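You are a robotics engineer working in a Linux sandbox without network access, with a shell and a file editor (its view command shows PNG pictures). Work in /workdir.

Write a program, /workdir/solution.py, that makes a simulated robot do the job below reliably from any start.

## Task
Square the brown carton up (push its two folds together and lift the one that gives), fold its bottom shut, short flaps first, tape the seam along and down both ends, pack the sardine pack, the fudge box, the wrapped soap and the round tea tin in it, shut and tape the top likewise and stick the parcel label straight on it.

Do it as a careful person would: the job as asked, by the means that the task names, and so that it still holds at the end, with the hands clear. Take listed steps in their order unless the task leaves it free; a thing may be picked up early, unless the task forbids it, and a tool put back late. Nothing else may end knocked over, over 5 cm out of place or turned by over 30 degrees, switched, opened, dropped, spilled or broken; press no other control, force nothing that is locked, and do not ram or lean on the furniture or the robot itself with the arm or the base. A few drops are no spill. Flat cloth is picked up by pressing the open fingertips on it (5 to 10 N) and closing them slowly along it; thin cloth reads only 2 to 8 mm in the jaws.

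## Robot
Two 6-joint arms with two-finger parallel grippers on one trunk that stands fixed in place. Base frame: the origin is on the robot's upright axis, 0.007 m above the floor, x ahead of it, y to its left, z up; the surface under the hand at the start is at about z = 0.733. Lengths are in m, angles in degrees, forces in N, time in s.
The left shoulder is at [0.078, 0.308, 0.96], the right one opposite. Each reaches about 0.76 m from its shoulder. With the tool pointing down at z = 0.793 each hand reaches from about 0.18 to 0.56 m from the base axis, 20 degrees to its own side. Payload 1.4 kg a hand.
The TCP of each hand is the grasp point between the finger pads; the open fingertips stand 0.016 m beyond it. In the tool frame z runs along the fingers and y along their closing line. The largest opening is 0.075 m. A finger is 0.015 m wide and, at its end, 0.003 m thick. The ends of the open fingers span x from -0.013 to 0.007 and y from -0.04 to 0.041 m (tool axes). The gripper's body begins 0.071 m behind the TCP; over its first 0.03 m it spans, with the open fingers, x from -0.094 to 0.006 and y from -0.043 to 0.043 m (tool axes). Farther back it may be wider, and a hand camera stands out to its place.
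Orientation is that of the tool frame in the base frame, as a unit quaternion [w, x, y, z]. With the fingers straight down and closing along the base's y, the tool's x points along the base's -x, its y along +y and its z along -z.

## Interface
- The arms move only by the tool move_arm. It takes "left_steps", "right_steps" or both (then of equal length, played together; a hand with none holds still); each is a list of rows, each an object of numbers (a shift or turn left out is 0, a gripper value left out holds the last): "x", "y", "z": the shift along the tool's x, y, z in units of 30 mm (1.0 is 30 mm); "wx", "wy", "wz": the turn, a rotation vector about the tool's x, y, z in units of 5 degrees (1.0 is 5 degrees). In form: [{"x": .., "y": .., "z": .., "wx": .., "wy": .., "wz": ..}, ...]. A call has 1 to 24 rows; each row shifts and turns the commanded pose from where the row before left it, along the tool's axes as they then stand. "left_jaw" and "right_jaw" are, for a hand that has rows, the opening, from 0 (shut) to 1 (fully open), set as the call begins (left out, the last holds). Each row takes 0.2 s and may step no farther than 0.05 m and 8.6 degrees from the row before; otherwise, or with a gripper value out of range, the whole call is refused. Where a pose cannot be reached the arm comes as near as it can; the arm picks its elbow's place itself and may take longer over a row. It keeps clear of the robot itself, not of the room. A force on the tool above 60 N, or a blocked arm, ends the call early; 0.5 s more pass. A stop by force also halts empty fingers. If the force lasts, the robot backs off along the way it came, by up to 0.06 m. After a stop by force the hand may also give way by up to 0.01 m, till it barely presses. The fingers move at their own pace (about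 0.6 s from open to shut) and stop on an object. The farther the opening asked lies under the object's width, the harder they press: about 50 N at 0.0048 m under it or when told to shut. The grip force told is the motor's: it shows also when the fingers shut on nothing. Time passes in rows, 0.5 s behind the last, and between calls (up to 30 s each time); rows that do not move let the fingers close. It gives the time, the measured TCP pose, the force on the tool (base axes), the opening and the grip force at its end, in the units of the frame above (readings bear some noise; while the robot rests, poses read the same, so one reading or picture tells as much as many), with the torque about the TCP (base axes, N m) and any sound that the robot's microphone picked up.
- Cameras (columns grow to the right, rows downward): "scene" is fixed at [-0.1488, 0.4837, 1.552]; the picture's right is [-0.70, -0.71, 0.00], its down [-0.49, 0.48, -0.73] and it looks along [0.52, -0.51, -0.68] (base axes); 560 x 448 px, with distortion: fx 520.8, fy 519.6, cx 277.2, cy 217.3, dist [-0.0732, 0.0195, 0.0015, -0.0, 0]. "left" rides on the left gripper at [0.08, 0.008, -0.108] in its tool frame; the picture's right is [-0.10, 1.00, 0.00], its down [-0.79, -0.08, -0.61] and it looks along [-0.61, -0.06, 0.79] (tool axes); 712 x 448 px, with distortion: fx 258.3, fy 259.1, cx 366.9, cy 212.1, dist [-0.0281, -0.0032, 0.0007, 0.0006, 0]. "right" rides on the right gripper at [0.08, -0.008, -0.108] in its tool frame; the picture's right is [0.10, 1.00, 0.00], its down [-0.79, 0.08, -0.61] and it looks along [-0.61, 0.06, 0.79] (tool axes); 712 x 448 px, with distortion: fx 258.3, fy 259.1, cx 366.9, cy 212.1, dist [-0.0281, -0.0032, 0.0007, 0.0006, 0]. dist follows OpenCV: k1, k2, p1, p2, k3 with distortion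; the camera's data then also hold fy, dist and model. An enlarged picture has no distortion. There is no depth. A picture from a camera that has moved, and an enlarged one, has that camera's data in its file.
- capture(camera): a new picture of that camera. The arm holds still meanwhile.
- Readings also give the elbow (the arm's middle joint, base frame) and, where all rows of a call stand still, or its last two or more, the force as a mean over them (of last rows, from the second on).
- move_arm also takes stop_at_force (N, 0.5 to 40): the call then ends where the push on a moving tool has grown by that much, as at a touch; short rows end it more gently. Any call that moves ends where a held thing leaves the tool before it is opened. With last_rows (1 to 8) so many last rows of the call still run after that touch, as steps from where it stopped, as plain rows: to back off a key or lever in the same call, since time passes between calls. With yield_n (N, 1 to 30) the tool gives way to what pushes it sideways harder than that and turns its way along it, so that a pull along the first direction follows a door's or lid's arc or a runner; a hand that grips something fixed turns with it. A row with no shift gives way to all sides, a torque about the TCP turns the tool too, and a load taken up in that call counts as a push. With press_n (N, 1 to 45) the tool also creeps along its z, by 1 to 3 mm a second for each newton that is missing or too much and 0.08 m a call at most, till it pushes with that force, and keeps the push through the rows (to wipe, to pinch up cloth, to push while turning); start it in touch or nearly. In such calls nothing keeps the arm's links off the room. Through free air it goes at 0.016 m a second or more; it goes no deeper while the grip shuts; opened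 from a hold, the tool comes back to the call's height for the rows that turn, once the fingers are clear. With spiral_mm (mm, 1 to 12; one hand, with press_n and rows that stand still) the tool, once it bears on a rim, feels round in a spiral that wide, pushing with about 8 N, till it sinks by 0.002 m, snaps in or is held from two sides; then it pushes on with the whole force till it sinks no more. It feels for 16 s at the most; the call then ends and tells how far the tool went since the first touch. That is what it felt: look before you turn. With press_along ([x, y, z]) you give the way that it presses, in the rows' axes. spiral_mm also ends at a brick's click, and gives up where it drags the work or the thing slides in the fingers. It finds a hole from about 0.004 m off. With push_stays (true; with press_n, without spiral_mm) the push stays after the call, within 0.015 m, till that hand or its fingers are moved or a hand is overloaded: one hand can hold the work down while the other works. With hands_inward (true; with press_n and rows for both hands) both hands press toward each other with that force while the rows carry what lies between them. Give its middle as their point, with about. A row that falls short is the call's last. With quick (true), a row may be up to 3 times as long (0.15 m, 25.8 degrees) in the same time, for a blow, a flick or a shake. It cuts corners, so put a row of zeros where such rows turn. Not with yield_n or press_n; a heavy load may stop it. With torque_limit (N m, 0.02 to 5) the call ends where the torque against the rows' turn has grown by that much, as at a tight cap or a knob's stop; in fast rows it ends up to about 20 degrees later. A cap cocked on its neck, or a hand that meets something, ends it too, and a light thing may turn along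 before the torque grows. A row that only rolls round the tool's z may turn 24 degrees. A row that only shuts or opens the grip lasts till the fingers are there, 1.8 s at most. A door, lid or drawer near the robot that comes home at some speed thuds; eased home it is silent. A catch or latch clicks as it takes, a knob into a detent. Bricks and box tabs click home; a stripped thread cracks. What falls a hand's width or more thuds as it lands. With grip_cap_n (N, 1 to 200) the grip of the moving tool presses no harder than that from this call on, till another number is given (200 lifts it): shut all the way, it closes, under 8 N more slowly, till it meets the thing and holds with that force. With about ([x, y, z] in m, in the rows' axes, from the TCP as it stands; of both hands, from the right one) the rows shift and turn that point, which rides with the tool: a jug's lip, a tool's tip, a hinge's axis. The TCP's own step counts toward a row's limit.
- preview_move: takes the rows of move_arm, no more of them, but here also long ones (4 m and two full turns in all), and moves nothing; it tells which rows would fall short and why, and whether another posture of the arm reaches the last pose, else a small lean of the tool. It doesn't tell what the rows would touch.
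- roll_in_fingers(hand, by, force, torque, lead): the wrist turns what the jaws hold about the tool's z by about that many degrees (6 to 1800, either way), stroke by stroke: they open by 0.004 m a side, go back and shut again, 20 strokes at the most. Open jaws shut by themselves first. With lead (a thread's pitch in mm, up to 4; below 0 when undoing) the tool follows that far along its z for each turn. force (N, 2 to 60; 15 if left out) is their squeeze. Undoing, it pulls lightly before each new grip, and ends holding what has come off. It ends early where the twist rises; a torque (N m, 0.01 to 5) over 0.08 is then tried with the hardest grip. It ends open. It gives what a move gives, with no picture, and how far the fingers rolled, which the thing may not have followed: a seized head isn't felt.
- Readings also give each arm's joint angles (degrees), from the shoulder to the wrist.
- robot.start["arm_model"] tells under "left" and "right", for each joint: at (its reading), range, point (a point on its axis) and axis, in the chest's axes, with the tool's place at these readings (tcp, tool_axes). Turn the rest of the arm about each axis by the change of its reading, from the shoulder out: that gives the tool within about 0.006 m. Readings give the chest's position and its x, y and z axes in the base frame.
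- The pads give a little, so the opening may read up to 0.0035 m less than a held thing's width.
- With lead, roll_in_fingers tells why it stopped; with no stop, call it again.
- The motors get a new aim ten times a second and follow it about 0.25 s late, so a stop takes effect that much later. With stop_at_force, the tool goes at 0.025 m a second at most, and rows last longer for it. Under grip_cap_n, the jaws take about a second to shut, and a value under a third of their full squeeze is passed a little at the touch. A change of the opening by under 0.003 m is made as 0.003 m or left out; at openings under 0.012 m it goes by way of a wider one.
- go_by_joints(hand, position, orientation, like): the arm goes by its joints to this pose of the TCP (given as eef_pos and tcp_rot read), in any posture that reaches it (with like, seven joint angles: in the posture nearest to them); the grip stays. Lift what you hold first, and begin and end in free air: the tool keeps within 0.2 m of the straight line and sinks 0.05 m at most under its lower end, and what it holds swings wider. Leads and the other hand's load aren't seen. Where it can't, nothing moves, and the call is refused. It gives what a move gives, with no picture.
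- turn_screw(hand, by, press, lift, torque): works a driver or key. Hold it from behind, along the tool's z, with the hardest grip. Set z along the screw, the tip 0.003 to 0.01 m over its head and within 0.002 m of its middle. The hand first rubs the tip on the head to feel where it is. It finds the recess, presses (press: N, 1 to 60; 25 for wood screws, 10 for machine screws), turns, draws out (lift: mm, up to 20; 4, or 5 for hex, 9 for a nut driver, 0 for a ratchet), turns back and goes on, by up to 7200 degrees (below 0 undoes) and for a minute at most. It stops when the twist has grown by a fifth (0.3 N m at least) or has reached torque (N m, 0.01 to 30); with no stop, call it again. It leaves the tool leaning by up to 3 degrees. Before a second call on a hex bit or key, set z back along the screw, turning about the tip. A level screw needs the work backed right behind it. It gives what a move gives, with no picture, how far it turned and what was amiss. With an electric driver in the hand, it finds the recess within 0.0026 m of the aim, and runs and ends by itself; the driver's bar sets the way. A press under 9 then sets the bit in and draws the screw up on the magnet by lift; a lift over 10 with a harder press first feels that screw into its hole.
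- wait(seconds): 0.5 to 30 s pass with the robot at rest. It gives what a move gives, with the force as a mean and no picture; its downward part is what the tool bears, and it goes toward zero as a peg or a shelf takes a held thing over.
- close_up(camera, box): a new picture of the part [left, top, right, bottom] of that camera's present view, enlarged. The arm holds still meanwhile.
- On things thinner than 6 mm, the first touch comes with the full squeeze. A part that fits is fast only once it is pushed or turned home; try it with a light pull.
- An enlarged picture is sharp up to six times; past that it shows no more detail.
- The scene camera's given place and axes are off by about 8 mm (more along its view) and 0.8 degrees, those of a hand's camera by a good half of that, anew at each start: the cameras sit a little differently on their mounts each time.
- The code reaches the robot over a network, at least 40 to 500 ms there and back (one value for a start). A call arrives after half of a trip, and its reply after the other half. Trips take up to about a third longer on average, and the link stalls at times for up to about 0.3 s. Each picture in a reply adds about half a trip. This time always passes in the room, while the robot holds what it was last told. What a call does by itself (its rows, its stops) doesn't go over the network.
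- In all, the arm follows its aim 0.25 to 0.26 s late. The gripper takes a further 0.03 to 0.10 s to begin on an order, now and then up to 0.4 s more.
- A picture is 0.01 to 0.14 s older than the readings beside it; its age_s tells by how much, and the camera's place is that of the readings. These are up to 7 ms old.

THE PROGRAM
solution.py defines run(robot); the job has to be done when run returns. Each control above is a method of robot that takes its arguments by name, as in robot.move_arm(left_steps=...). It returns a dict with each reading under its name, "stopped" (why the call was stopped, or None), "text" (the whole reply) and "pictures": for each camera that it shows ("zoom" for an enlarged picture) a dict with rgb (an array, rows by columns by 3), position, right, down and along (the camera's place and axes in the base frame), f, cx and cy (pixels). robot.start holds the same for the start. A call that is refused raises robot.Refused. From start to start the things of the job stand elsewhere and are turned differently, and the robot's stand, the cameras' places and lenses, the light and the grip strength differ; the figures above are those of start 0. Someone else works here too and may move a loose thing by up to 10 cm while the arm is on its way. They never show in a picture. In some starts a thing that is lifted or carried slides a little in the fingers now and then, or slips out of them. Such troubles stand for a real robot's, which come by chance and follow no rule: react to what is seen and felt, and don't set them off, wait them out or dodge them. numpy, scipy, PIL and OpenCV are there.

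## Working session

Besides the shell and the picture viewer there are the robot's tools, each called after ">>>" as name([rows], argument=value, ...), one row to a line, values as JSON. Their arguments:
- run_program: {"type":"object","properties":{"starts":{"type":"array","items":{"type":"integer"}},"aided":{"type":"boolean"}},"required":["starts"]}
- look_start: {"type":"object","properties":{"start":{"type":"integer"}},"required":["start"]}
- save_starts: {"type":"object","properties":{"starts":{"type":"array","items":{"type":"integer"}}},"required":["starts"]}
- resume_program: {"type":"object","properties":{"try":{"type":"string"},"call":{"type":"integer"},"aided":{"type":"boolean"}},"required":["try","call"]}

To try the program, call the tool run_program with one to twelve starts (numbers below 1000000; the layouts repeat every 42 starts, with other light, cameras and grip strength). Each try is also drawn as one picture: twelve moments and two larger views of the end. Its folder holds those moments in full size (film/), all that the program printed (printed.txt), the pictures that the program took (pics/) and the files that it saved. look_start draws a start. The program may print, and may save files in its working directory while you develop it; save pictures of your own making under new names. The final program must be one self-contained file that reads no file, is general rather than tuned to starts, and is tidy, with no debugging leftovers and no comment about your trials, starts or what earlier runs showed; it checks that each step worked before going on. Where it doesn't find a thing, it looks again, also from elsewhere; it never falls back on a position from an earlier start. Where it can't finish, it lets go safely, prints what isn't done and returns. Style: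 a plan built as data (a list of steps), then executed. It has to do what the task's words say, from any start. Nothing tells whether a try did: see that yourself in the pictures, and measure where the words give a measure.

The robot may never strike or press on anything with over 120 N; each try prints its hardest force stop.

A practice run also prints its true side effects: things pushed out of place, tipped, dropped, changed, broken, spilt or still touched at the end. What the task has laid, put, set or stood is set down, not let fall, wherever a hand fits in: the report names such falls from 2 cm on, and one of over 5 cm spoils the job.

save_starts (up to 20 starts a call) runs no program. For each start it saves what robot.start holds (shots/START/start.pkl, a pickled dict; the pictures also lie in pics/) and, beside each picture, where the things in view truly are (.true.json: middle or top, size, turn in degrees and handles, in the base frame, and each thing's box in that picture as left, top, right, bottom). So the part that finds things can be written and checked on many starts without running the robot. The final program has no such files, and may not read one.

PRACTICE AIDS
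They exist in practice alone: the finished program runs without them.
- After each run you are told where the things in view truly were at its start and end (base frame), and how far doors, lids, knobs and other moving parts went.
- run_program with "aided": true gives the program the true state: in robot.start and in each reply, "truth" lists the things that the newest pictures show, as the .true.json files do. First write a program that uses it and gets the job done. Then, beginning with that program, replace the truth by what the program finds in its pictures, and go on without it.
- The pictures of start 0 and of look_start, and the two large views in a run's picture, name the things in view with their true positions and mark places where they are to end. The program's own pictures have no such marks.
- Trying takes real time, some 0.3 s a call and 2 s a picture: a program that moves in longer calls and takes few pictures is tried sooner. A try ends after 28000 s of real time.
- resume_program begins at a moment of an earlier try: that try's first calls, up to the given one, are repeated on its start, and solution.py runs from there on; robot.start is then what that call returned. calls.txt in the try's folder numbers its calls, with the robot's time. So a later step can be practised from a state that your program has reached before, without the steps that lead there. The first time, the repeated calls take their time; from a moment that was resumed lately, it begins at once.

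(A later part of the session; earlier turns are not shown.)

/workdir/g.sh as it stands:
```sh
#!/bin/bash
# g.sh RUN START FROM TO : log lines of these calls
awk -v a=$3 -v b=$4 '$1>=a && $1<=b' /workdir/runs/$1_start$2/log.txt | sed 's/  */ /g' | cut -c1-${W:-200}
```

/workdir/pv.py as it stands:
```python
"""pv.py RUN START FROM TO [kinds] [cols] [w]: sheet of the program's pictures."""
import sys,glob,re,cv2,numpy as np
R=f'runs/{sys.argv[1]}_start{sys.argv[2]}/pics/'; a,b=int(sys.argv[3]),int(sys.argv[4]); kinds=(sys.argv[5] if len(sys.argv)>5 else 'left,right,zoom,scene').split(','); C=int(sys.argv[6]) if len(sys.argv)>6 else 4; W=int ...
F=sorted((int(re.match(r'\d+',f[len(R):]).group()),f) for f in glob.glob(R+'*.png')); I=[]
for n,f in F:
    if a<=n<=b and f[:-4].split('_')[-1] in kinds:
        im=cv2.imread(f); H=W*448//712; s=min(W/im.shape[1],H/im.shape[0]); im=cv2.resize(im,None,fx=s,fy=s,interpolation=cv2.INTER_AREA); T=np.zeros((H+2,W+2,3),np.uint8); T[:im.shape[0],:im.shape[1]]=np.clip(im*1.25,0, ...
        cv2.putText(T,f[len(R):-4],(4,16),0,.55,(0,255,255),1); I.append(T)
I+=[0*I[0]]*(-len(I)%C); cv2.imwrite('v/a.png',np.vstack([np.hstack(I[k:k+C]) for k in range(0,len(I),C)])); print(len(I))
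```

```bash
cd /workdir; W=170 ./g.sh 129 108 958 1012 | head -50; ls runs/129_start108 | head -3; ls runs/129_start108/pics 2>/dev/null | wc -l; cat p/gunner.py
```

```text
958 seen carton 0.86/0.86 227 [348 -260 135] yaw 121 roll 180 pitch 0 c 90 top [2 3 1 1] bot [90 90 90 90] ERR [0 -0 2] -0.3 [0 2 3 0 0 -0 -0 0 -0]
958 second ((left 5.54 margin 6 lack [0 0 0.7 0.4 0.4 0 0 0 0 0 0] q [-42 54 -52 75 -46 -108]))
963 strain left:(152 27) 5
966 seen carton 0.86/0.86 198 [347 -259 135] yaw 121 roll 180 pitch 0 c 90 top [2 3 1 1] bot [90 90 90 90] ERR [-1 1 2] -0.4 [0 2 3 0 0 -0 -0 0 -0]
967 roll [30 13] [31 -3 9] [0 2 -4] rip
969 roll [50 13] [53 -2 9] [0 1 -5] rip
970 roll [70 13] [71 -1 10] [0 0 -6] rip
972 roll [91 13] [91 -3 10] [0 1 -6] rip
976 roll [113 13] [107 1 9] [1 1 -5] rip
976 rips 5 of 5
978 roll [112 13] [116 -1 11] [-0 -0 -1] 
979 roll [126 12] [129 1 6] [-0 -0 -0] 
981 roll [139 12] [140 -1 14] [0 0 0] 
983 roll [139 -12] [141 -2 -9] [-1 -0 -2] 
985 roll [137 -12] [114 4 -4] [-9 -6 -6] rip
987 roll [137 -30] [89 3 -26] [-11 -10 -8] rip
987 FAILED tape the tape gun's roller left its way (tape:143 lay_tape:101 roll:94)
990 at failure TRUE [377 -293 134] yaw 129 roll 180 pitch 0 c 90 top [0 -0 0 0] bot [90 90 90 90]
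1002 seen carton 0.75/0.75 317 [376 -293 136] yaw 128 roll 180 pitch 0 c 91 top [2 2 1 1] bot [90 90 90 90] ERR [-1 0 2] -0.8 [1 2 2 1 1 -0 -0 0 -0]
1008 seen carton 0.74/0.74 324 [376 -294 135] yaw 128 roll 179 pitch 0 c 91 top [2 2 1 1] bot [90 90 90 90] ERR [-1 -0 2] -0.8 [1 2 2 1 1 -0 -0 -0 -0]
1011 held tape gun 0.526 132 [1 1 -1] [-0 -1 1] (ERR [-0 -4 1] roller [-1 -3 -4])
1011 put tape gun ((r 0.2)) [4 -733 766]
calls.txt
ck0044.pkl
ck0047.pkl
0
from turner import *

# ---------------------------------------------------------------- handling the tape gun

# A way to move the gun: tool poses on it, its width there, the squeeze, the height to carry it at,
# the stance in which to let it go and the one that it ends in.
Haul = namedtuple("Haul", "grips width squeeze rise let_go ends", defaults=[GUN_STANCES[0]] * 2)


def gun_grips(for_taping):
    """Tool poses on the gun's handle, and what each costs. For taping, the hand's camera has to be over the roll."""
    tilt, ahead = (grid(range(14, 30, 3), [1]) if for_taping else grid(range(-5, 36, 5), (1, -1))).T
    return pose(-0.004 * Z, rot(Y, -tilt) @ axes(-Z, ahead[:, None] * X)), ((tilt - 20) / (9 if for_taping else 40)) ** 2


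def gun_hauls(gun):
    """The ways to handle a gun whose handle the upright hand cannot use, the best first.

    If it stands, it is taken by its roll and tipped over. On its wrong side, it is stood up. Else it is dragged: by its handle,
    with a hand that leans to reach farther and grips so lightly that the gun stays flat, or by its roller."""
    if abs(gun.pose[2, 2]) < 0.5:
        tilt, way = grid(range(-60, 61, 15), (1, -1)).T
        roll, pitch = max(GUN_STANCES, key=lambda stance: gun_stance(0, *stance)[2, :3] @ gun.pose[2, :3])
        grips = pose(ROLL * [1, 1, 0], axes(-gun.pose[2, :3] * [1, 1, 0], y=way[:, None] * Z) @ rot(Y, tilt)) @ pose(-0.028 * Z)
        return [Haul(grips, 0.056, 200, 0.02, (roll / 2, pitch), (0, pitch))]
    yaw, tilt = grid((-20, 0, 20, 160, 180, 200), range(-44, 45, 22)).T
    by_roller = pose(R=rot(Z, yaw) @ axes(-Z * np.sign(gun.pose[2, 2]), y=Y) @ rot(Y, tilt)) @ pose(-0.006 * Z), 2 * ROLLER, 200, 0.003
    handle = gun_grips(False)[0]
    if gun.pose[2, 2] < 0:
        return [Haul(GUN_HOLD @ turn(X, 180) @ handle, 0.022, 200, 0.06, *[GUN_STANCES[2]] * 2), Haul(*by_roller, *[GUN_STANCES[1]] * 2)]
    leaning = np.concatenate([GUN_HOLD @ pose(0.002 * Z, rot(X, lean)) @ handle[:14] for lean in (-26, -18, 18, 26)])
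    return [Haul(leaning, 0.028, 16, 0), Haul(*by_roller)]


class Gunner(Turner):
    """Moves the tape gun with the right hand, also from wherever it has fallen."""

    @property
    def gun(self):
        return self.things["tape gun"]

    def find_gun(self):
        self.things["tape gun"] = self.hunt("tape gun")

    def gun_amiss(self):
        """How far the gun lies from its place, and by how much it is turned."""
        return gap(*(gun.pose @ pose(GUN_MIDDLE) for gun in (self.gun, self.home["tape gun"])))

    def gun_places(self, steps):
        """Level frames for the gun, shifted and turned about its roll from where it belongs, and what each costs for lack of room."""
        gun = self.home["tape gun"]
        roll = apply(gun.pose, ROLL)
        places = pose(roll + steps * [1, 1, 0], rot(Z, steps[:, 2])) @ pose(-roll)
        return places @ gun.pose @ GUN_HOLD, self.crowding(places, shape("tape gun", gun), self.solids("tape gun"), 0.03, 0.03)

    def gun_cost(self, errand):
        """What it costs to take the gun by its handle for an errand. That is of no use unless it lies on its proper side."""
        return self.pick_plan("right", errand)[0] if self.gun.pose[2, 2] > 0.5 else np.inf

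    def haul_plan(self, haul, target):
        """The best way to bring the gun nearer to the target with this haul, the jaws' opening for it, and the gun's pose after it."""
        gun, others = self.gun, self.solids("tape gun")
        (here, there), pace = (np.r_[apply(P, ROLL)[:2], heading(P[:3, 0])] for P in (gun.pose, target)), np.array([0.05, 0.05, 20])
        steps = there + pace * (np.round((here - there) / pace) + grid(range(-5, 3), range(-3, 4), range(-5, 6)))
        goals, rests, flat = (pose(steps * [1, 1, 0], rot(Z, steps[:, 2])) @ gun_stance(self.table, *stance) for stance in (haul.let_go, haul.ends, (0, 0)))
        costs = sum(gap(flat @ part, target @ part)[0] for part in (pose(), GUN_HOLD, pose(HANDLE))) / 0.15
        for poses in (blend(gun.pose, goals, 0.33), blend(gun.pose, goals, 0.67), rests):
            costs += 0.2 * self.crowding(poses @ inv(gun.pose), shape("tape gun", gun), others, 0.03, 0.06)
        n, k, lean = grid(np.argsort(costs)[:150], range(len(haul.grips)), (0, -14, 14)).astype(int).T
        first, opening = gun.pose @ haul.grips[k] @ turn(X, lean), min(OPEN, haul.width + 0.03)
        last = goals[n] @ haul.grips[k] @ turn(X, lean * (haul.squeeze < 50))
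        carried = [first, *(pose(haul.rise * Z) @ blend(first, last, part) for part in (0, 0.5, 1)), last, last @ pose(-0.07 * Z)]
        stages = [Stage(pose(0.05 * Z) @ first @ pose(-0.025 * Z), opening, self.solids())] + [Stage(poses, opening, others) for poses in carried]
        awkward = np.abs(lean) / 14 + 1 + first[:, 2, 2] + 20 * np.maximum(0, np.abs(first[:, 2, 1]) - 0.55)
        choice = self.choose("right", stages, np.sqrt(3 * (costs[n] - costs.min())) + awkward)
        return choice, opening, rests[n[choice.index]]

    def haul_gun(self, target):
        """Bring the gun one step nearer to lying at the target."""
        gun = self.gun
        plans = [(*self.haul_plan(haul, target), haul) for haul in gun_hauls(gun)]
        choice, opening, rest, haul = min(plans, key=lambda plan: max(plan[0].cost, 1.5 * FAIR))
        log("   haul", haul.width, haul.let_go, why(choice), mm(apply(rest, ROLL)), heading(rest[:3, 0]), mm(apply(target, ROLL)), choice.poses[1][2, 1])  #D
        self.make_way(choice)
        self.come_to([choice], [opening])
        if self.close_look("right", "tape gun"):
            self.seize("right", "tape gun", self.gun.pose @ inv(gun.pose) @ choice.poses[1], haul.width, haul.squeeze)
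            self.load["right"] = Load(weight=GUN_WEIGHT * (haul.rise > 0.01), middle=apply(inv(choice.poses[1]) @ gun.pose, GUN_MIDDLE))
            self.move({"right": choice.poses[2:5]}, 0.07 if haul.rise else 0.04)
            self.creep({"right": choice.poses[5]}, 0.004, 1 if haul.rise else 3, 6, speed=GENTLY)
            log("   hauled", mm(self.opening("right")), mm(self.lag("right")), self.effort("right").round())  #D
            self.release("right", opening)
            self.things["tape gun"] = Thing(rest)
            self.move({"right": choice.poses[6]}, GENTLY, grip_cap_n=200)
            self.lookout("right", apply(rest, GUN_MIDDLE), 0.4, -1)
            self.close_look("right", "tape gun")
            if astray("tape gun", self.gun, Thing(rest)) > 0.8 * astray("tape gun", gun, Thing(rest)):
                self.mishaps.append({"left": self.hand("left"), "right": choice.poses[1]})

    def move_gun(self, errand):
        """Lay the gun at one of the errand's goals. Haul it while it lies so that its handle is of no use."""
        target = errand.goals[errand.costs.argmin()] @ inv(GUN_HOLD)
        for _ in range(5):
            if self.gun_cost(errand) < 2 * FAIR:
                break
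            self.haul_gun(target)
            far, turned = gap(self.gun.pose @ pose(GUN_MIDDLE), target @ pose(GUN_MIDDLE))
            if far < 0.034 and turned < 17:
                return
        self.put(self.take(errand, ["right"]), errand)
        self.close_look("right", "tape gun")

    def clear_fold(self, attempt):
        """Lay the gun aside, if it alone keeps the right hand from the flat carton's fold."""
        if lying(self.carton) and angle(self.carton, "corner") < 14:
            hemmed, free = (self.fold_push("right", self.carton, (FLAT, 25, 60, 88), but=[*GOODS, *more]) for more in ([], ["tape gun"]))
            log("   clear fold", hemmed.cost, free.cost)  #D
            if free.cost < FAIR and hemmed.cost > free.cost + FAIR:
                steps = grid(np.arange(-0.14, 0.05, 0.02), np.arange(-0.16, 0, 0.02), range(-10, 31, 10))
                goals, costs = self.gun_places(steps)
                guns = goals @ inv(GUN_HOLD)
                costs += np.linalg.norm(steps / [0.15, 0.15, 90], axis=1) + self.crowding(
                    guns, shape("tape gun", Thing(pose())), [Solid(ground(self.carton.pose, self.table) @ SLAB_MIDDLE, SLAB + [0.04, 0, 0.1])], 0.06, 9)
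                best = np.argsort(costs)[:40]
                self.move_gun(Errand("tape gun", *gun_grips(False), goals[best], costs[best] - costs.min()))
                self.step_back()

    def take_gun(self, errand):
        """Take the gun for an errand. If the wrist cannot do so where it lies, lay it more handily first."""
        for most in (FAIR, DOABLE, DOABLE):
            if self.gun_cost(errand) < most:
                break
            steps = grid(np.arange(-0.12, 0.05, 0.02), np.arange(0, 0.13, 0.02), range(-10, 51, 10))
            goals, costs = self.gun_places(steps)
            costs += self.rate("right", [Stage(goals @ errand.grips[errand.prefer.argmin()], OPEN, self.solids("tape gun"))], stay=0)
            costs += np.linalg.norm(steps / [0.15, 0.15, 90], axis=1)
            best = np.argsort(costs)[:20]
            self.move_gun(Errand("tape gun", *gun_grips(False), goals[best], costs[best] - costs.min()))
        self.take(errand, ["right"])

    def return_gun(self, attempt):
        """Lay the gun back where it belongs; by way of another grip, if the wrist cannot do so with this one."""
        steps = grid(np.arange(-0.12, 0.05, 0.01), np.arange(-0.02, 0.13, 0.01), range(-15, 51, 5))
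        goals, costs = self.gun_places(steps)
        amiss = np.linalg.norm(steps / [0.028, 0.028, 17], axis=1)
        near = Errand("tape gun", *gun_grips(False), goals, costs - costs.min() + np.minimum(amiss, 1) ** 2 + 2 * (amiss > 1) + 0.1 * amiss)
        if self.load["right"].name:
            self.check_held("right")
            self.put("right", near)
            self.close_look("right", "tape gun")
        for again in (True, True, False):
            far, turned = self.gun_amiss()
            log("   gun is off by", mm(far), turned)  #D
            if far < 0.035 and turned < 21:
                return
            if again:
                self.move_gun(near._replace(goals=goals[amiss < 1], costs=amiss[amiss < 1] ** 2))
        raise Failed("the tape gun is not back in its place")
```

```bash
cd /workdir; grep -h "pick tape\|put tape\|gun is off\|haul\|seen tape gun" runs/127_start33/log.txt | cut -c1-150 | head -24; python3 pv.py 132 201 676 722 zoom,right 5 330
```

```text
46   seen tape gun 0.59/0.59 1404 [670 -731 29] 17 ERR [-1 -4 2] -0.7 []
489    haul 0.028 (0 0) ((r 0.5)) [511 -588 768] 27.3 [511 -588 768] -0.44
495   seen tape gun 0.54/0.54 235 [671 -730 29] 17 ERR [-0 -3 2] -0.6 []
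505    hauled 31 [-5 4 -8] [-1 1 -4]
511   seen tape gun 0.63/0.63 358 [640 -596 29] 28 ERR [2 -1 3] 0.4 []
511    pick tape gun ((r 1.1))
517   seen tape gun 0.67/0.67 138 [637 -596 29] 28 ERR [-1 -0 3] 0.2 []
629    put tape gun ((right 3.81 margin 16 lack [0 0 0] q [-50 61 -36 63 13 102])) [443 -648 767]
640   seen tape gun 0.66/0.66 143 [625 -595 33] 27 ERR [-0 -2 6] 0.3 []
640    gun is off by 122 10.1
640    pick tape gun ((r 2.2))
644   seen tape gun 0.60/0.60 164 [624 -595 33] 27 ERR [-1 -2 6] 0.2 []
654    put tape gun ((r 2.1)) [469 -731 767]
664   seen tape gun 0.65/0.65 159 [659 -724 33] 12 ERR [1 -3 6] -0.4 []
664    gun is off by 22 5.71
1148    pick tape gun ((r 2.2))
1154   seen tape gun 0.64/0.64 193 [657 -724 33] 12 ERR [-1 -4 6] -0.4 []
1282    put tape gun ((right 3.67 margin 17 lack [0 0 0] q [-51 62 -35 59 20 101])) [453 -648 767]
1293   seen tape gun 0.67/0.67 116 [632 -591 31] 28 ERR [-0 -3 5] -0.2 []
1293    gun is off by 123 10.5
1293    pick tape gun ((r 2.2))
1297   seen tape gun 0.62/0.62 164 [631 -591 31] 28 ERR [-1 -3 5] -0.3 []
1307    put tape gun ((r 2)) [469 -731 767]
1317   seen tape gun 0.66/0.66 155 [661 -724 33] 11 ERR [-0 -5 7] -0.7 []
15
```

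View /workdir/v/a.png

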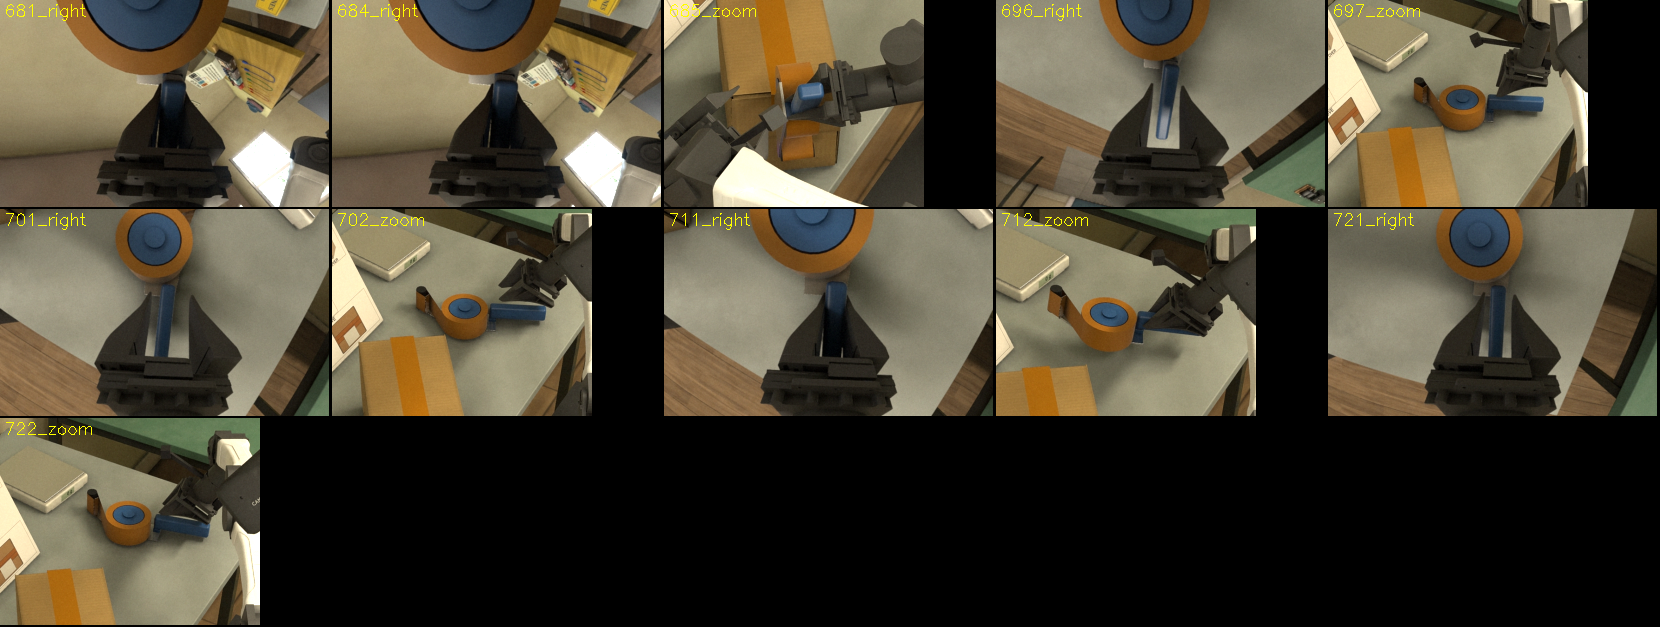

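```bash
cd /workdir; W=180 ./g.sh 131 57 860 912; echo; W=180 ./g.sh 131 98 1000 1095 | grep -v "push\|seen.*wall" | head -30; echo;  W=180 ./g.sh 131 101 195 222
```

```text
860 seen fudge box 0.71/0.71 90 [444 -123 32] 121 ERR [5 3 5] -0.6 [-0.03]
860 seen sardine pack 0.78/0.78 77 [492 -221 21] 120 ERR [4 5 -0] 0.5 [-0.03]
860 STEP 15 pack | sim 1515 wall 1888 cpu 155
863 seen feeder 0.45/0.60 37 [551 200 75] 11 ERR [3 11 -1] 1.5 []
866 seen carton 0.78/0.78 430 [431 -197 50] yaw 120 roll 0 pitch 0 c 89 top [-0 1 -2 2] bot [90 90 90 90] ERR [1 3 -3] 0 [-0 -0 0 -2 1 0 -0 0 -0]
869 pack wrapped soap 2.17
869 pick wrapped soap ((r 2.2))
876 seen wrapped soap 0.79/0.79 117 [422 178 15] 3 ERR [3 3 0] 0.3 [-0.03]
881 gripped wrapped soap 48 47 12.2
882 lifted 48 11
885 held wrapped soap 0.661 74 [3 -1 0] [-0 8 -0] (ERR [4 3 0])
891 held wrapped soap 0.718 60 [-4 1 -4] [-0 -7 -0] (ERR [1 -5 3])
894 seen carton 0.85/0.85 411 [429 -201 53] yaw 120 roll 0 pitch 0 c 88 top [1 1 -3 1] bot [90 90 90 90] ERR [-0 -1 -1] -0.4 [-1 1 -0 -3 -0 0 -0 0 -0]
894 put wrapped soap ((right 3 margin 29 lack [0 0.5 0.6] q [18 14 4 59 -41 76])) [446 -264 761]
898 down 178 [-2 -1 -5] [1 -1 -0]
899 down 146 [-2 -1 -5] [0 -0 -0]
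901 down 113 [-5 -2 -5] [-0 -0 -0]
903 down 81 [-5 -2 -3] [-0 -0 -0]
904 down 48 [-2 -1 -2] [1 -0 -1]
905 down 16 [-2 -1 -8] [2 -1 -3]
906 down 0 [-2 -1 -21] [6 -3 -14]
907 FAILED pack the wrapped soap did not get down to its place (pack:92 put:149)
910 at failure TRUE [429 -200 54] yaw 120 roll 0 pitch 0 c 89 top [0 1 -0 1] bot [90 90 90 90]

1003 seen carton 0.81/0.81 502 [425 -191 51] yaw 120 roll 0 pitch 0 c 89 top [66 2 69 -2] bot [90 90 90 90] ERR [0 -1 0] -0.6 [-0 -0 1 -0 -2 0 -0 0 0]
1003 long (back top) ((l 2.4) (right 3.71 margin 23 lack [0 0.9 0 0.9] q [4 31 -4 65 46 70]))
1009 seen carton 0.80/0.80 459 [424 -192 52] yaw 120 roll 0 pitch 0 c 89 top [66 2 70 -1] bot [90 90 90 90] ERR [-1 -2 1] -0.7 [-0 -0 1 0 -1 0 -0 0 0]
1021 (bent 3 [-2 1 -0] [-1 1 -4]) TRUE [428 -190 50] yaw 120 roll 0 pitch 0 c 90 top [89 70 89 -2] bot [90 90 90 90]
1024 seen carton 0.76/0.76 207 [428 -191 51] yaw 120 roll 0 pitch 0 c 90 top [89 70 89 -2] bot [90 90 90 90] ERR [0 -1 0] -0.3 [0 1 0 0 -0 0 -0 0 0]
1036 (91) TRUE [431 -189 50] yaw 121 roll 0 pitch 0 c 90 top [90 90 90 -2] bot [90 90 90 90]
1040 seen carton 0.75/0.75 293 [433 -190 52] yaw 121 roll 0 pitch 0 c 90 top [98 91 91 -2] bot [90 91 90 90] ERR [1 -1 2] -0.5 [-0 8 1 1 -0 0 1 0 0]
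1040 long (front top) ((l 1.4))
1045 seen carton 0.75/0.75 326 [432 -194 51] yaw 121 roll 0 pitch 0 c 90 top [90 89 90 -1] bot [90 90 90 90] ERR [1 -5 1] -0.5 [0 0 -1 0 0 0 -0 0 0]
1051 (bent 2 [3 3 1] [1 0 -4]) TRUE [430 -188 50] yaw 121 roll 0 pitch 0 c 90 top [90 90 90 71] bot [90 90 90 90]
1057 seen carton 0.81/0.81 306 [430 -191 51] yaw 120 roll 0 pitch 0 c 90 top [89 82 87 72] bot [90 90 90 90] ERR [-0 -3 0] -0.2 [-0 0 -0 -2 1 0 -0 0 0]
1079 (91) TRUE [388 -175 50] yaw 122 roll 0 pitch 0 c 90 top [89 76 89 72] bot [90 90 90 90]
1083 seen carton 0.81/0.81 270 [387 -179 50] yaw 122 roll 0 pitch 0 c 90 top [86 75 82 71] bot [90 90 90 90] ERR [-1 -4 -0] -0.1 [0 -3 -1 -7 -0 0 -0 0 0]
1091 seen carton 0.77/0.77 537 [378 -230 51] yaw 109 roll 0 pitch 1 c 90 top [87 51 86 34] bot [90 91 90 90] ERR [-0 -3 1] -0.3 [0 -0 -0 -1 1 0 1 0 0]
1091 FAILED fold_long the long flaps sprang back too far (fold_long:271)
1094 at failure TRUE [378 -227 50] yaw 109 roll 0 pitch 0 c 90 top [87 51 87 34] bot [90 90 90 90]

195 seen carton 0.83/0.83 238 [455 -248 150] yaw 113 roll -180 pitch 0 c 136 top [-2 1 1 1] bot [1 -4 1 4] ERR [1 -4 3] 0.1 [1 -1 0 1 -0 1 -3 -1 4]
198 ([411 -203 151] 92 ((3 [2 4 5]) (3 [-4 -0 2]))) TRUE [409 -204 145] yaw 112 roll -179 pitch 0 c 91 top [-1 0 -0 1] bot [0 -1 0 1]
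200 ([410 -200 135] 90 ((3 [-1 2 1]) (3 [-5 -0 -4]))) TRUE [409 -199 135] yaw 112 roll 180 pitch 0 c 89 top [-1 0 -0 1] bot [0 -1 -0 1]
203 seen carton 0.84/0.84 193 [407 -203 135] yaw 112 roll -180 pitch 0 c 89 top [-2 2 1 2] bot [-1 -2 1 2] ERR [-2 -4 0] -0.1 [0 -1 2 1 1 -1 -1 1 0]
207 seen carton 0.81/0.81 214 [408 -204 135] yaw 112 roll 180 pitch 0 c 90 top [-2 1 1 2] bot [0 -1 17 2] ERR [-2 -4 -1] -0 [-1 -1 1 1 1 0 -1 16 1]
211 seen carton 0.76/0.76 302 [409 -207 135] yaw 112 roll -180 pitch 0 c 92 top [-2 2 1 3] bot [96 -1 1 2] ERR [-2 -4 -1] -0 [-1 -1 1 1 2 96 -1 0 1]
219 seen carton 0.81/0.81 627 [411 -209 135] yaw 113 roll -180 pitch 0 c 94 top [-1 2 1 1] bot [-1 -1 -0 2] ERR [0 -5 -0] -0.1 [1 -0 0 1 0 -1 -1 -1 1]
219 FAILED square the carton did not stay square (square:436)
222 at failure TRUE [411 -204 135] yaw 113 roll 180 pitch 0 c 93 top [-1 1 -0 1] bot [0 -1 0 1]
```

```bash
cd /workdir; python3 pv.py 131 57 935 985 zoom,right 4 400
```

```text
12
```

View /workdir/v/a.png

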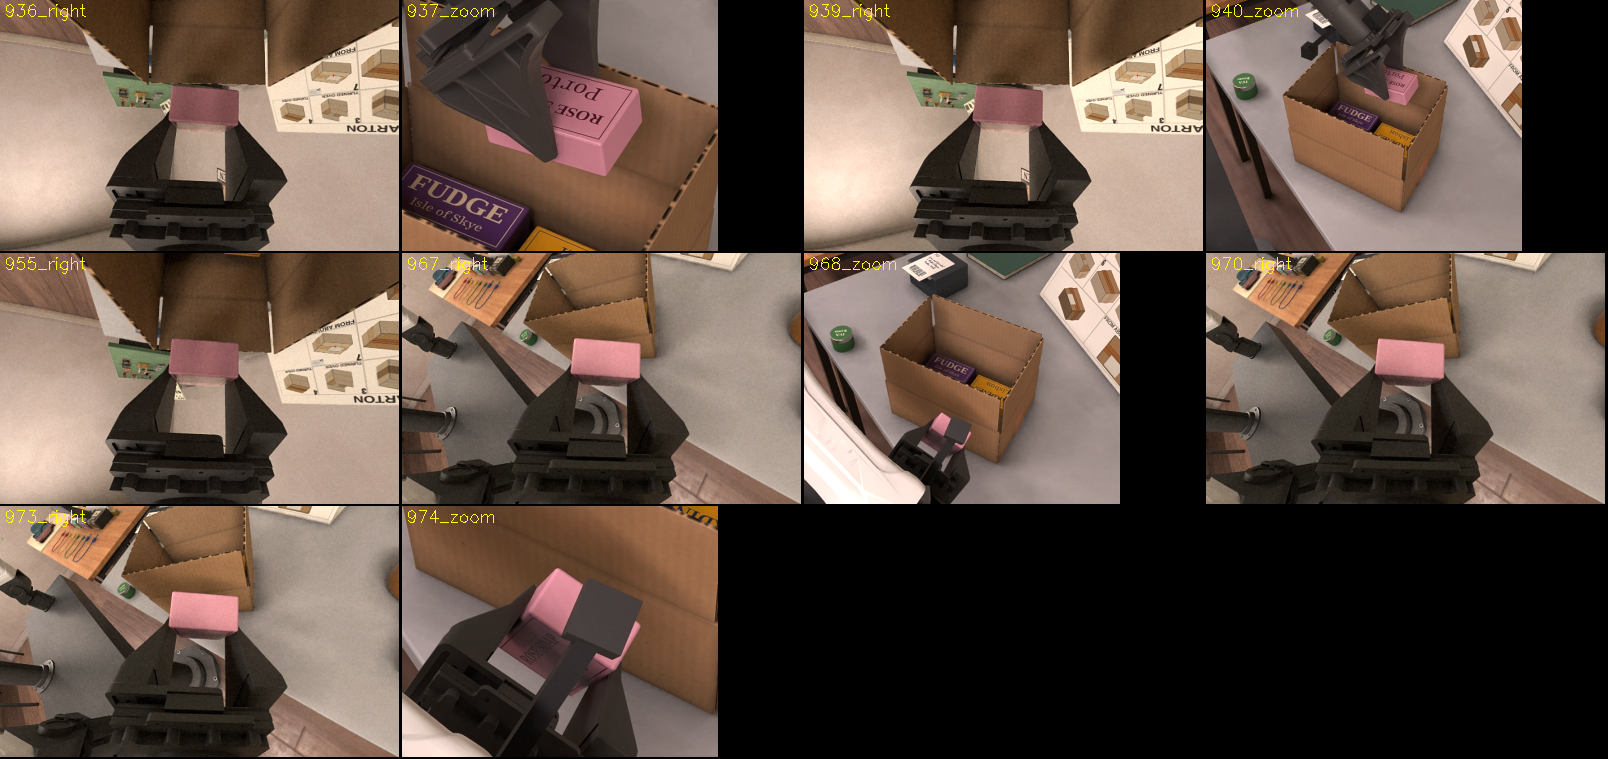

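```bash
cd /workdir; W=200 ./g.sh 131 98 1057 1091; sed -n 150,275p p/closer.py; python3 pv.py 131 98 1095 1140 zoom,left 4 400
```

```text
1057 seen carton 0.81/0.81 306 [430 -191 51] yaw 120 roll 0 pitch 0 c 90 top [89 82 87 72] bot [90 90 90 90] ERR [-0 -3 0] -0.2 [-0 0 -0 -2 1 0 -0 0 0]
1068 push 1 6.5 (([5 -4 -4] [1 -0 -9]))
1070 push 2 7.18 (([5 -7 -14] [3 0 -14]))
1072 push 2 9.92 (([5 -6 -13] [2 -0 -18]))
1074 push 2 12.5 (([5 -6 -12] [2 -0 -21]))
1076 push 2 14 (([5 -6 -12] [2 -1 -22]))
1078 push 2 14 (([5 -5 -11] [2 -0 -22]))
1079 (91) TRUE [388 -175 50] yaw 122 roll 0 pitch 0 c 90 top [89 76 89 72] bot [90 90 90 90]
1083 seen carton 0.81/0.81 270 [387 -179 50] yaw 122 roll 0 pitch 0 c 90 top [86 75 82 71] bot [90 90 90 90] ERR [-1 -4 -0] -0.1 [0 -3 -1 -7 -0 0 -0 0 0]
1091 seen carton 0.77/0.77 537 [378 -230 51] yaw 109 roll 0 pitch 1 c 90 top [87 51 86 34] bot [90 91 90 90] ERR [-0 -3 1] -0.3 [0 -0 -0 -1 1 0 1 0 0]
1091 FAILED fold_long the long flaps sprang back too far (fold_long:271)
        side = choice.side
        log("   bend", hinge, most, why(choice))  #D
        self.make_way(choice)
        self.pinch(carton, [choice])
        self.move({side: choice.poses[2]}, 0.07, push={side: -0.4 * Z})
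        log("     bending", mm(self.lag(side)), self.effort(side).round(), mm(self.opening(side)))  #D
        if np.linalg.norm(self.lag(side)) > 0.03:
            self.move({side: choice.poses[1]}, 0.07)
            raise Failed("a flap is jammed")
        self.creep({side: choice.poses[3:5]}, 0.003, 2, 4, speed=0.07, push={side: -Z})
        self.wait(2)
        self.shoot("scene")  #D
        peek("truth", (mm(self.lag(side)), self.effort(side).round()))  #D
        self.move({side: choice.poses[5]}, 0.07)
        self.things["carton"] = cartons[-1]
        self.let_go([choice])
        self.watch()

    def spread(self, walls, end, most):
        """Bend those of these flaps back that lean into the carton by more than so much."""
        for hinge in [(wall, end) for wall in walls] * 2:
            if angle(self.carton, hinge) > most:
                self.bend(hinge, -min(50, 22 + angle(self.carton, hinge)), -4)

    def crease_short(self, attempt, end):
        """Bend the short flaps in between the long ones, held in the jaws: a push on them would shove or flatten the carton."""
        bends = flap_angles(self.watch(), SHORT, end)
        if bends.min() < 22:
            self.spread(LONG, end, 5 if attempt else 8)
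            if bends.max() < 15 and end == "bottom" and abs(angle(self.carton, "corner") - 90) > 7:
                self.square(attempt)
        for wall in SHORT:
            if angle(self.carton, (wall, end)) < 24:
                self.bend((wall, end), 57, 33)
        if flap_angles(self.carton, SHORT, end).min() < 22:
            raise Failed("a short flap did not stay bent")

    def fold_short(self, attempt, end):
        """Fold the short flaps in, and on beyond shut, so that they spring back as little as may be."""
        carton = self.watch()
        if flap_angles(carton, SHORT, end).min() < 62:
            hinges, cartons, choices = self.short_strokes(carton, end, 132 if end == "bottom" else 116)
            log("   short", why(*choices))  #D
            self.come_to(choices)
            self.check_still(carton)
            self.move({c.side: c.poses[1] for c in choices})
            self.creep({c.side: c.poses[2] for c in choices}, 0.003, 2, 4, speed=0.06)
            self.push_flaps(hinges, cartons, {c.side: c.poses[2:] for c in choices})
            self.wait(2)
            back = [n for n, c in enumerate(cartons, 2) if angle(c, hinges[0]) > 90][::-1]
            self.move({c.side: [*c.poses[back], self.drawn_back(c.side, c.poses[back[-1]], 0.11)] for c in choices})
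            self.step_back()
            if flap_angles(self.watch(), SHORT, end).min() < 60 - 3 * attempt:
                raise Failed("the short flaps sprang back too far")

    def let_rise(self, hinge):
        """Take the right tip off a long flap, along the way on which that springs back."""
        rise = np.array([(0.002, 0.017), (0.009, 0.033), (0.02, 0.05)]) @ [carton_plates(self.carton)[hinge[0]].pose[:3, 1], Z]
        self.bias["right"] = np.zeros(6)
        self.move({"right": self.hand("right")}, rest=1)
        hand, swings = self.hand("right"), np.array([0, 0.04, 0.08])
        outward = np.outer(swings, unit(np.cross(hand[:3, 3] - SHOULDER["right"], Z)))
        stages = [Stage(tip_at(apply(hand, TIP) + up, expm(n * outward) @ hand[:3, :3]), 0, ()) for n, up in enumerate(rise, 1)]
        self.move({"right": self.choose("right", stages, 40 * swings, 0).poses}, 0.06)
        self.things["carton"] = bent(self.carton, {hinge: spring_back(90)})
        self.move({"right": self.drawn_back("right", self.hand("right"), 0.04)})

    def shut_long(self, hinge, held):
        """Fold a long flap, and leave the right tip on it. That tip may be holding the other one down at first."""
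        carton = self.carton
        choices, after = self.long_bend(carton, hinge, held and self.joints("right"))
        log("   long", hinge, why(*choices))  #D
        if choices:
            pinch = choices[0]
            if choices[-1].cost > DOABLE + 2:
                raise Failed("the hands lack room at the long flaps")
            if not held:
                self.make_way(pinch)
            self.pinch(carton, [pinch])
            for bridge in choices[1:]:
                self.come_to([bridge], most=np.inf)
                self.creep({"right": bridge.poses[1]}, 0.003, 3, 5, speed=0.07, push={"right": -2 * Z})
                self.creep({"left": pinch.poses[2:4]}, 0.004, 2, 5, speed=0.05, push={"left": -5 * Z})
                self.move({"right": bridge.poses[0]})
            self.creep({"left": pinch.poses[2 * len(choices):5]}, 0.004, 2, 5, speed=0.05, push={"left": -5 * Z})
            self.shoot("scene", corners(shape("carton", carton)))  #D
            peek("truth", ("bent", mm(self.opening("left")), mm(self.lag("left")), self.effort("left").round()))  #D
            self.things["carton"] = after
        try:
            if held:
                self.let_rise(held)
            if angle(self.watch(free=()), hinge) < angle(after, hinge) - 14:
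                raise Failed("a long flap did not bend")
            stroke, cartons = self.long_stroke(self.carton, hinge, self.joints("left"))
            self.come_to([stroke])
        except Failed:
            # A bent flap clings to the jaws, which would drag the carton along as they leave.
            if choices:
                self.move({"left": pinch.poses[3:1:-1]}, 0.05)
                self.things["carton"] = bent(self.carton, {hinge: AJAR})
            raise
        self.move({"right": stroke.poses[1]})
        self.creep({"right": stroke.poses[2]}, 0.003, 2, 4, speed=0.06)
        if choices:
            self.move({"right": stroke.poses[2]}, rest=1, push={"right": -7 * Z})
            self.release("left", LOOSE)
            self.move({"left": self.hand("left") @ inv(pinch.poses[-2]) @ pinch.poses[-1]})
        self.push_flaps([hinge], cartons, {"right": stroke.poses[2:]})
        self.move({"right": stroke.poses[-1]}, rest=4, push={"right": -9 * Z})
        self.things["carton"] = cartons[-1]._replace(pose=self.watch(cartons[-1], free=()).pose)

    def fold_long(self, attempt, end):
        """Fold the long flaps over the short ones."""
        carton = self.watch()
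        if flap_angles(carton, LONG, end).min() < AJAR - min(attempt, 3):
            first, second = min(([(wall, end) for wall in walls] for walls in (LONG, LONG[::-1])), key=lambda hinges: self.long_cost(carton, hinges))
            self.shut_long(first, None)
            self.shut_long(second, first)
            self.let_rise(second)
            self.step_back()
            if flap_angles(self.watch(), LONG, end).min() < AJAR:
                raise Failed("the long flaps sprang back too far")
8
```

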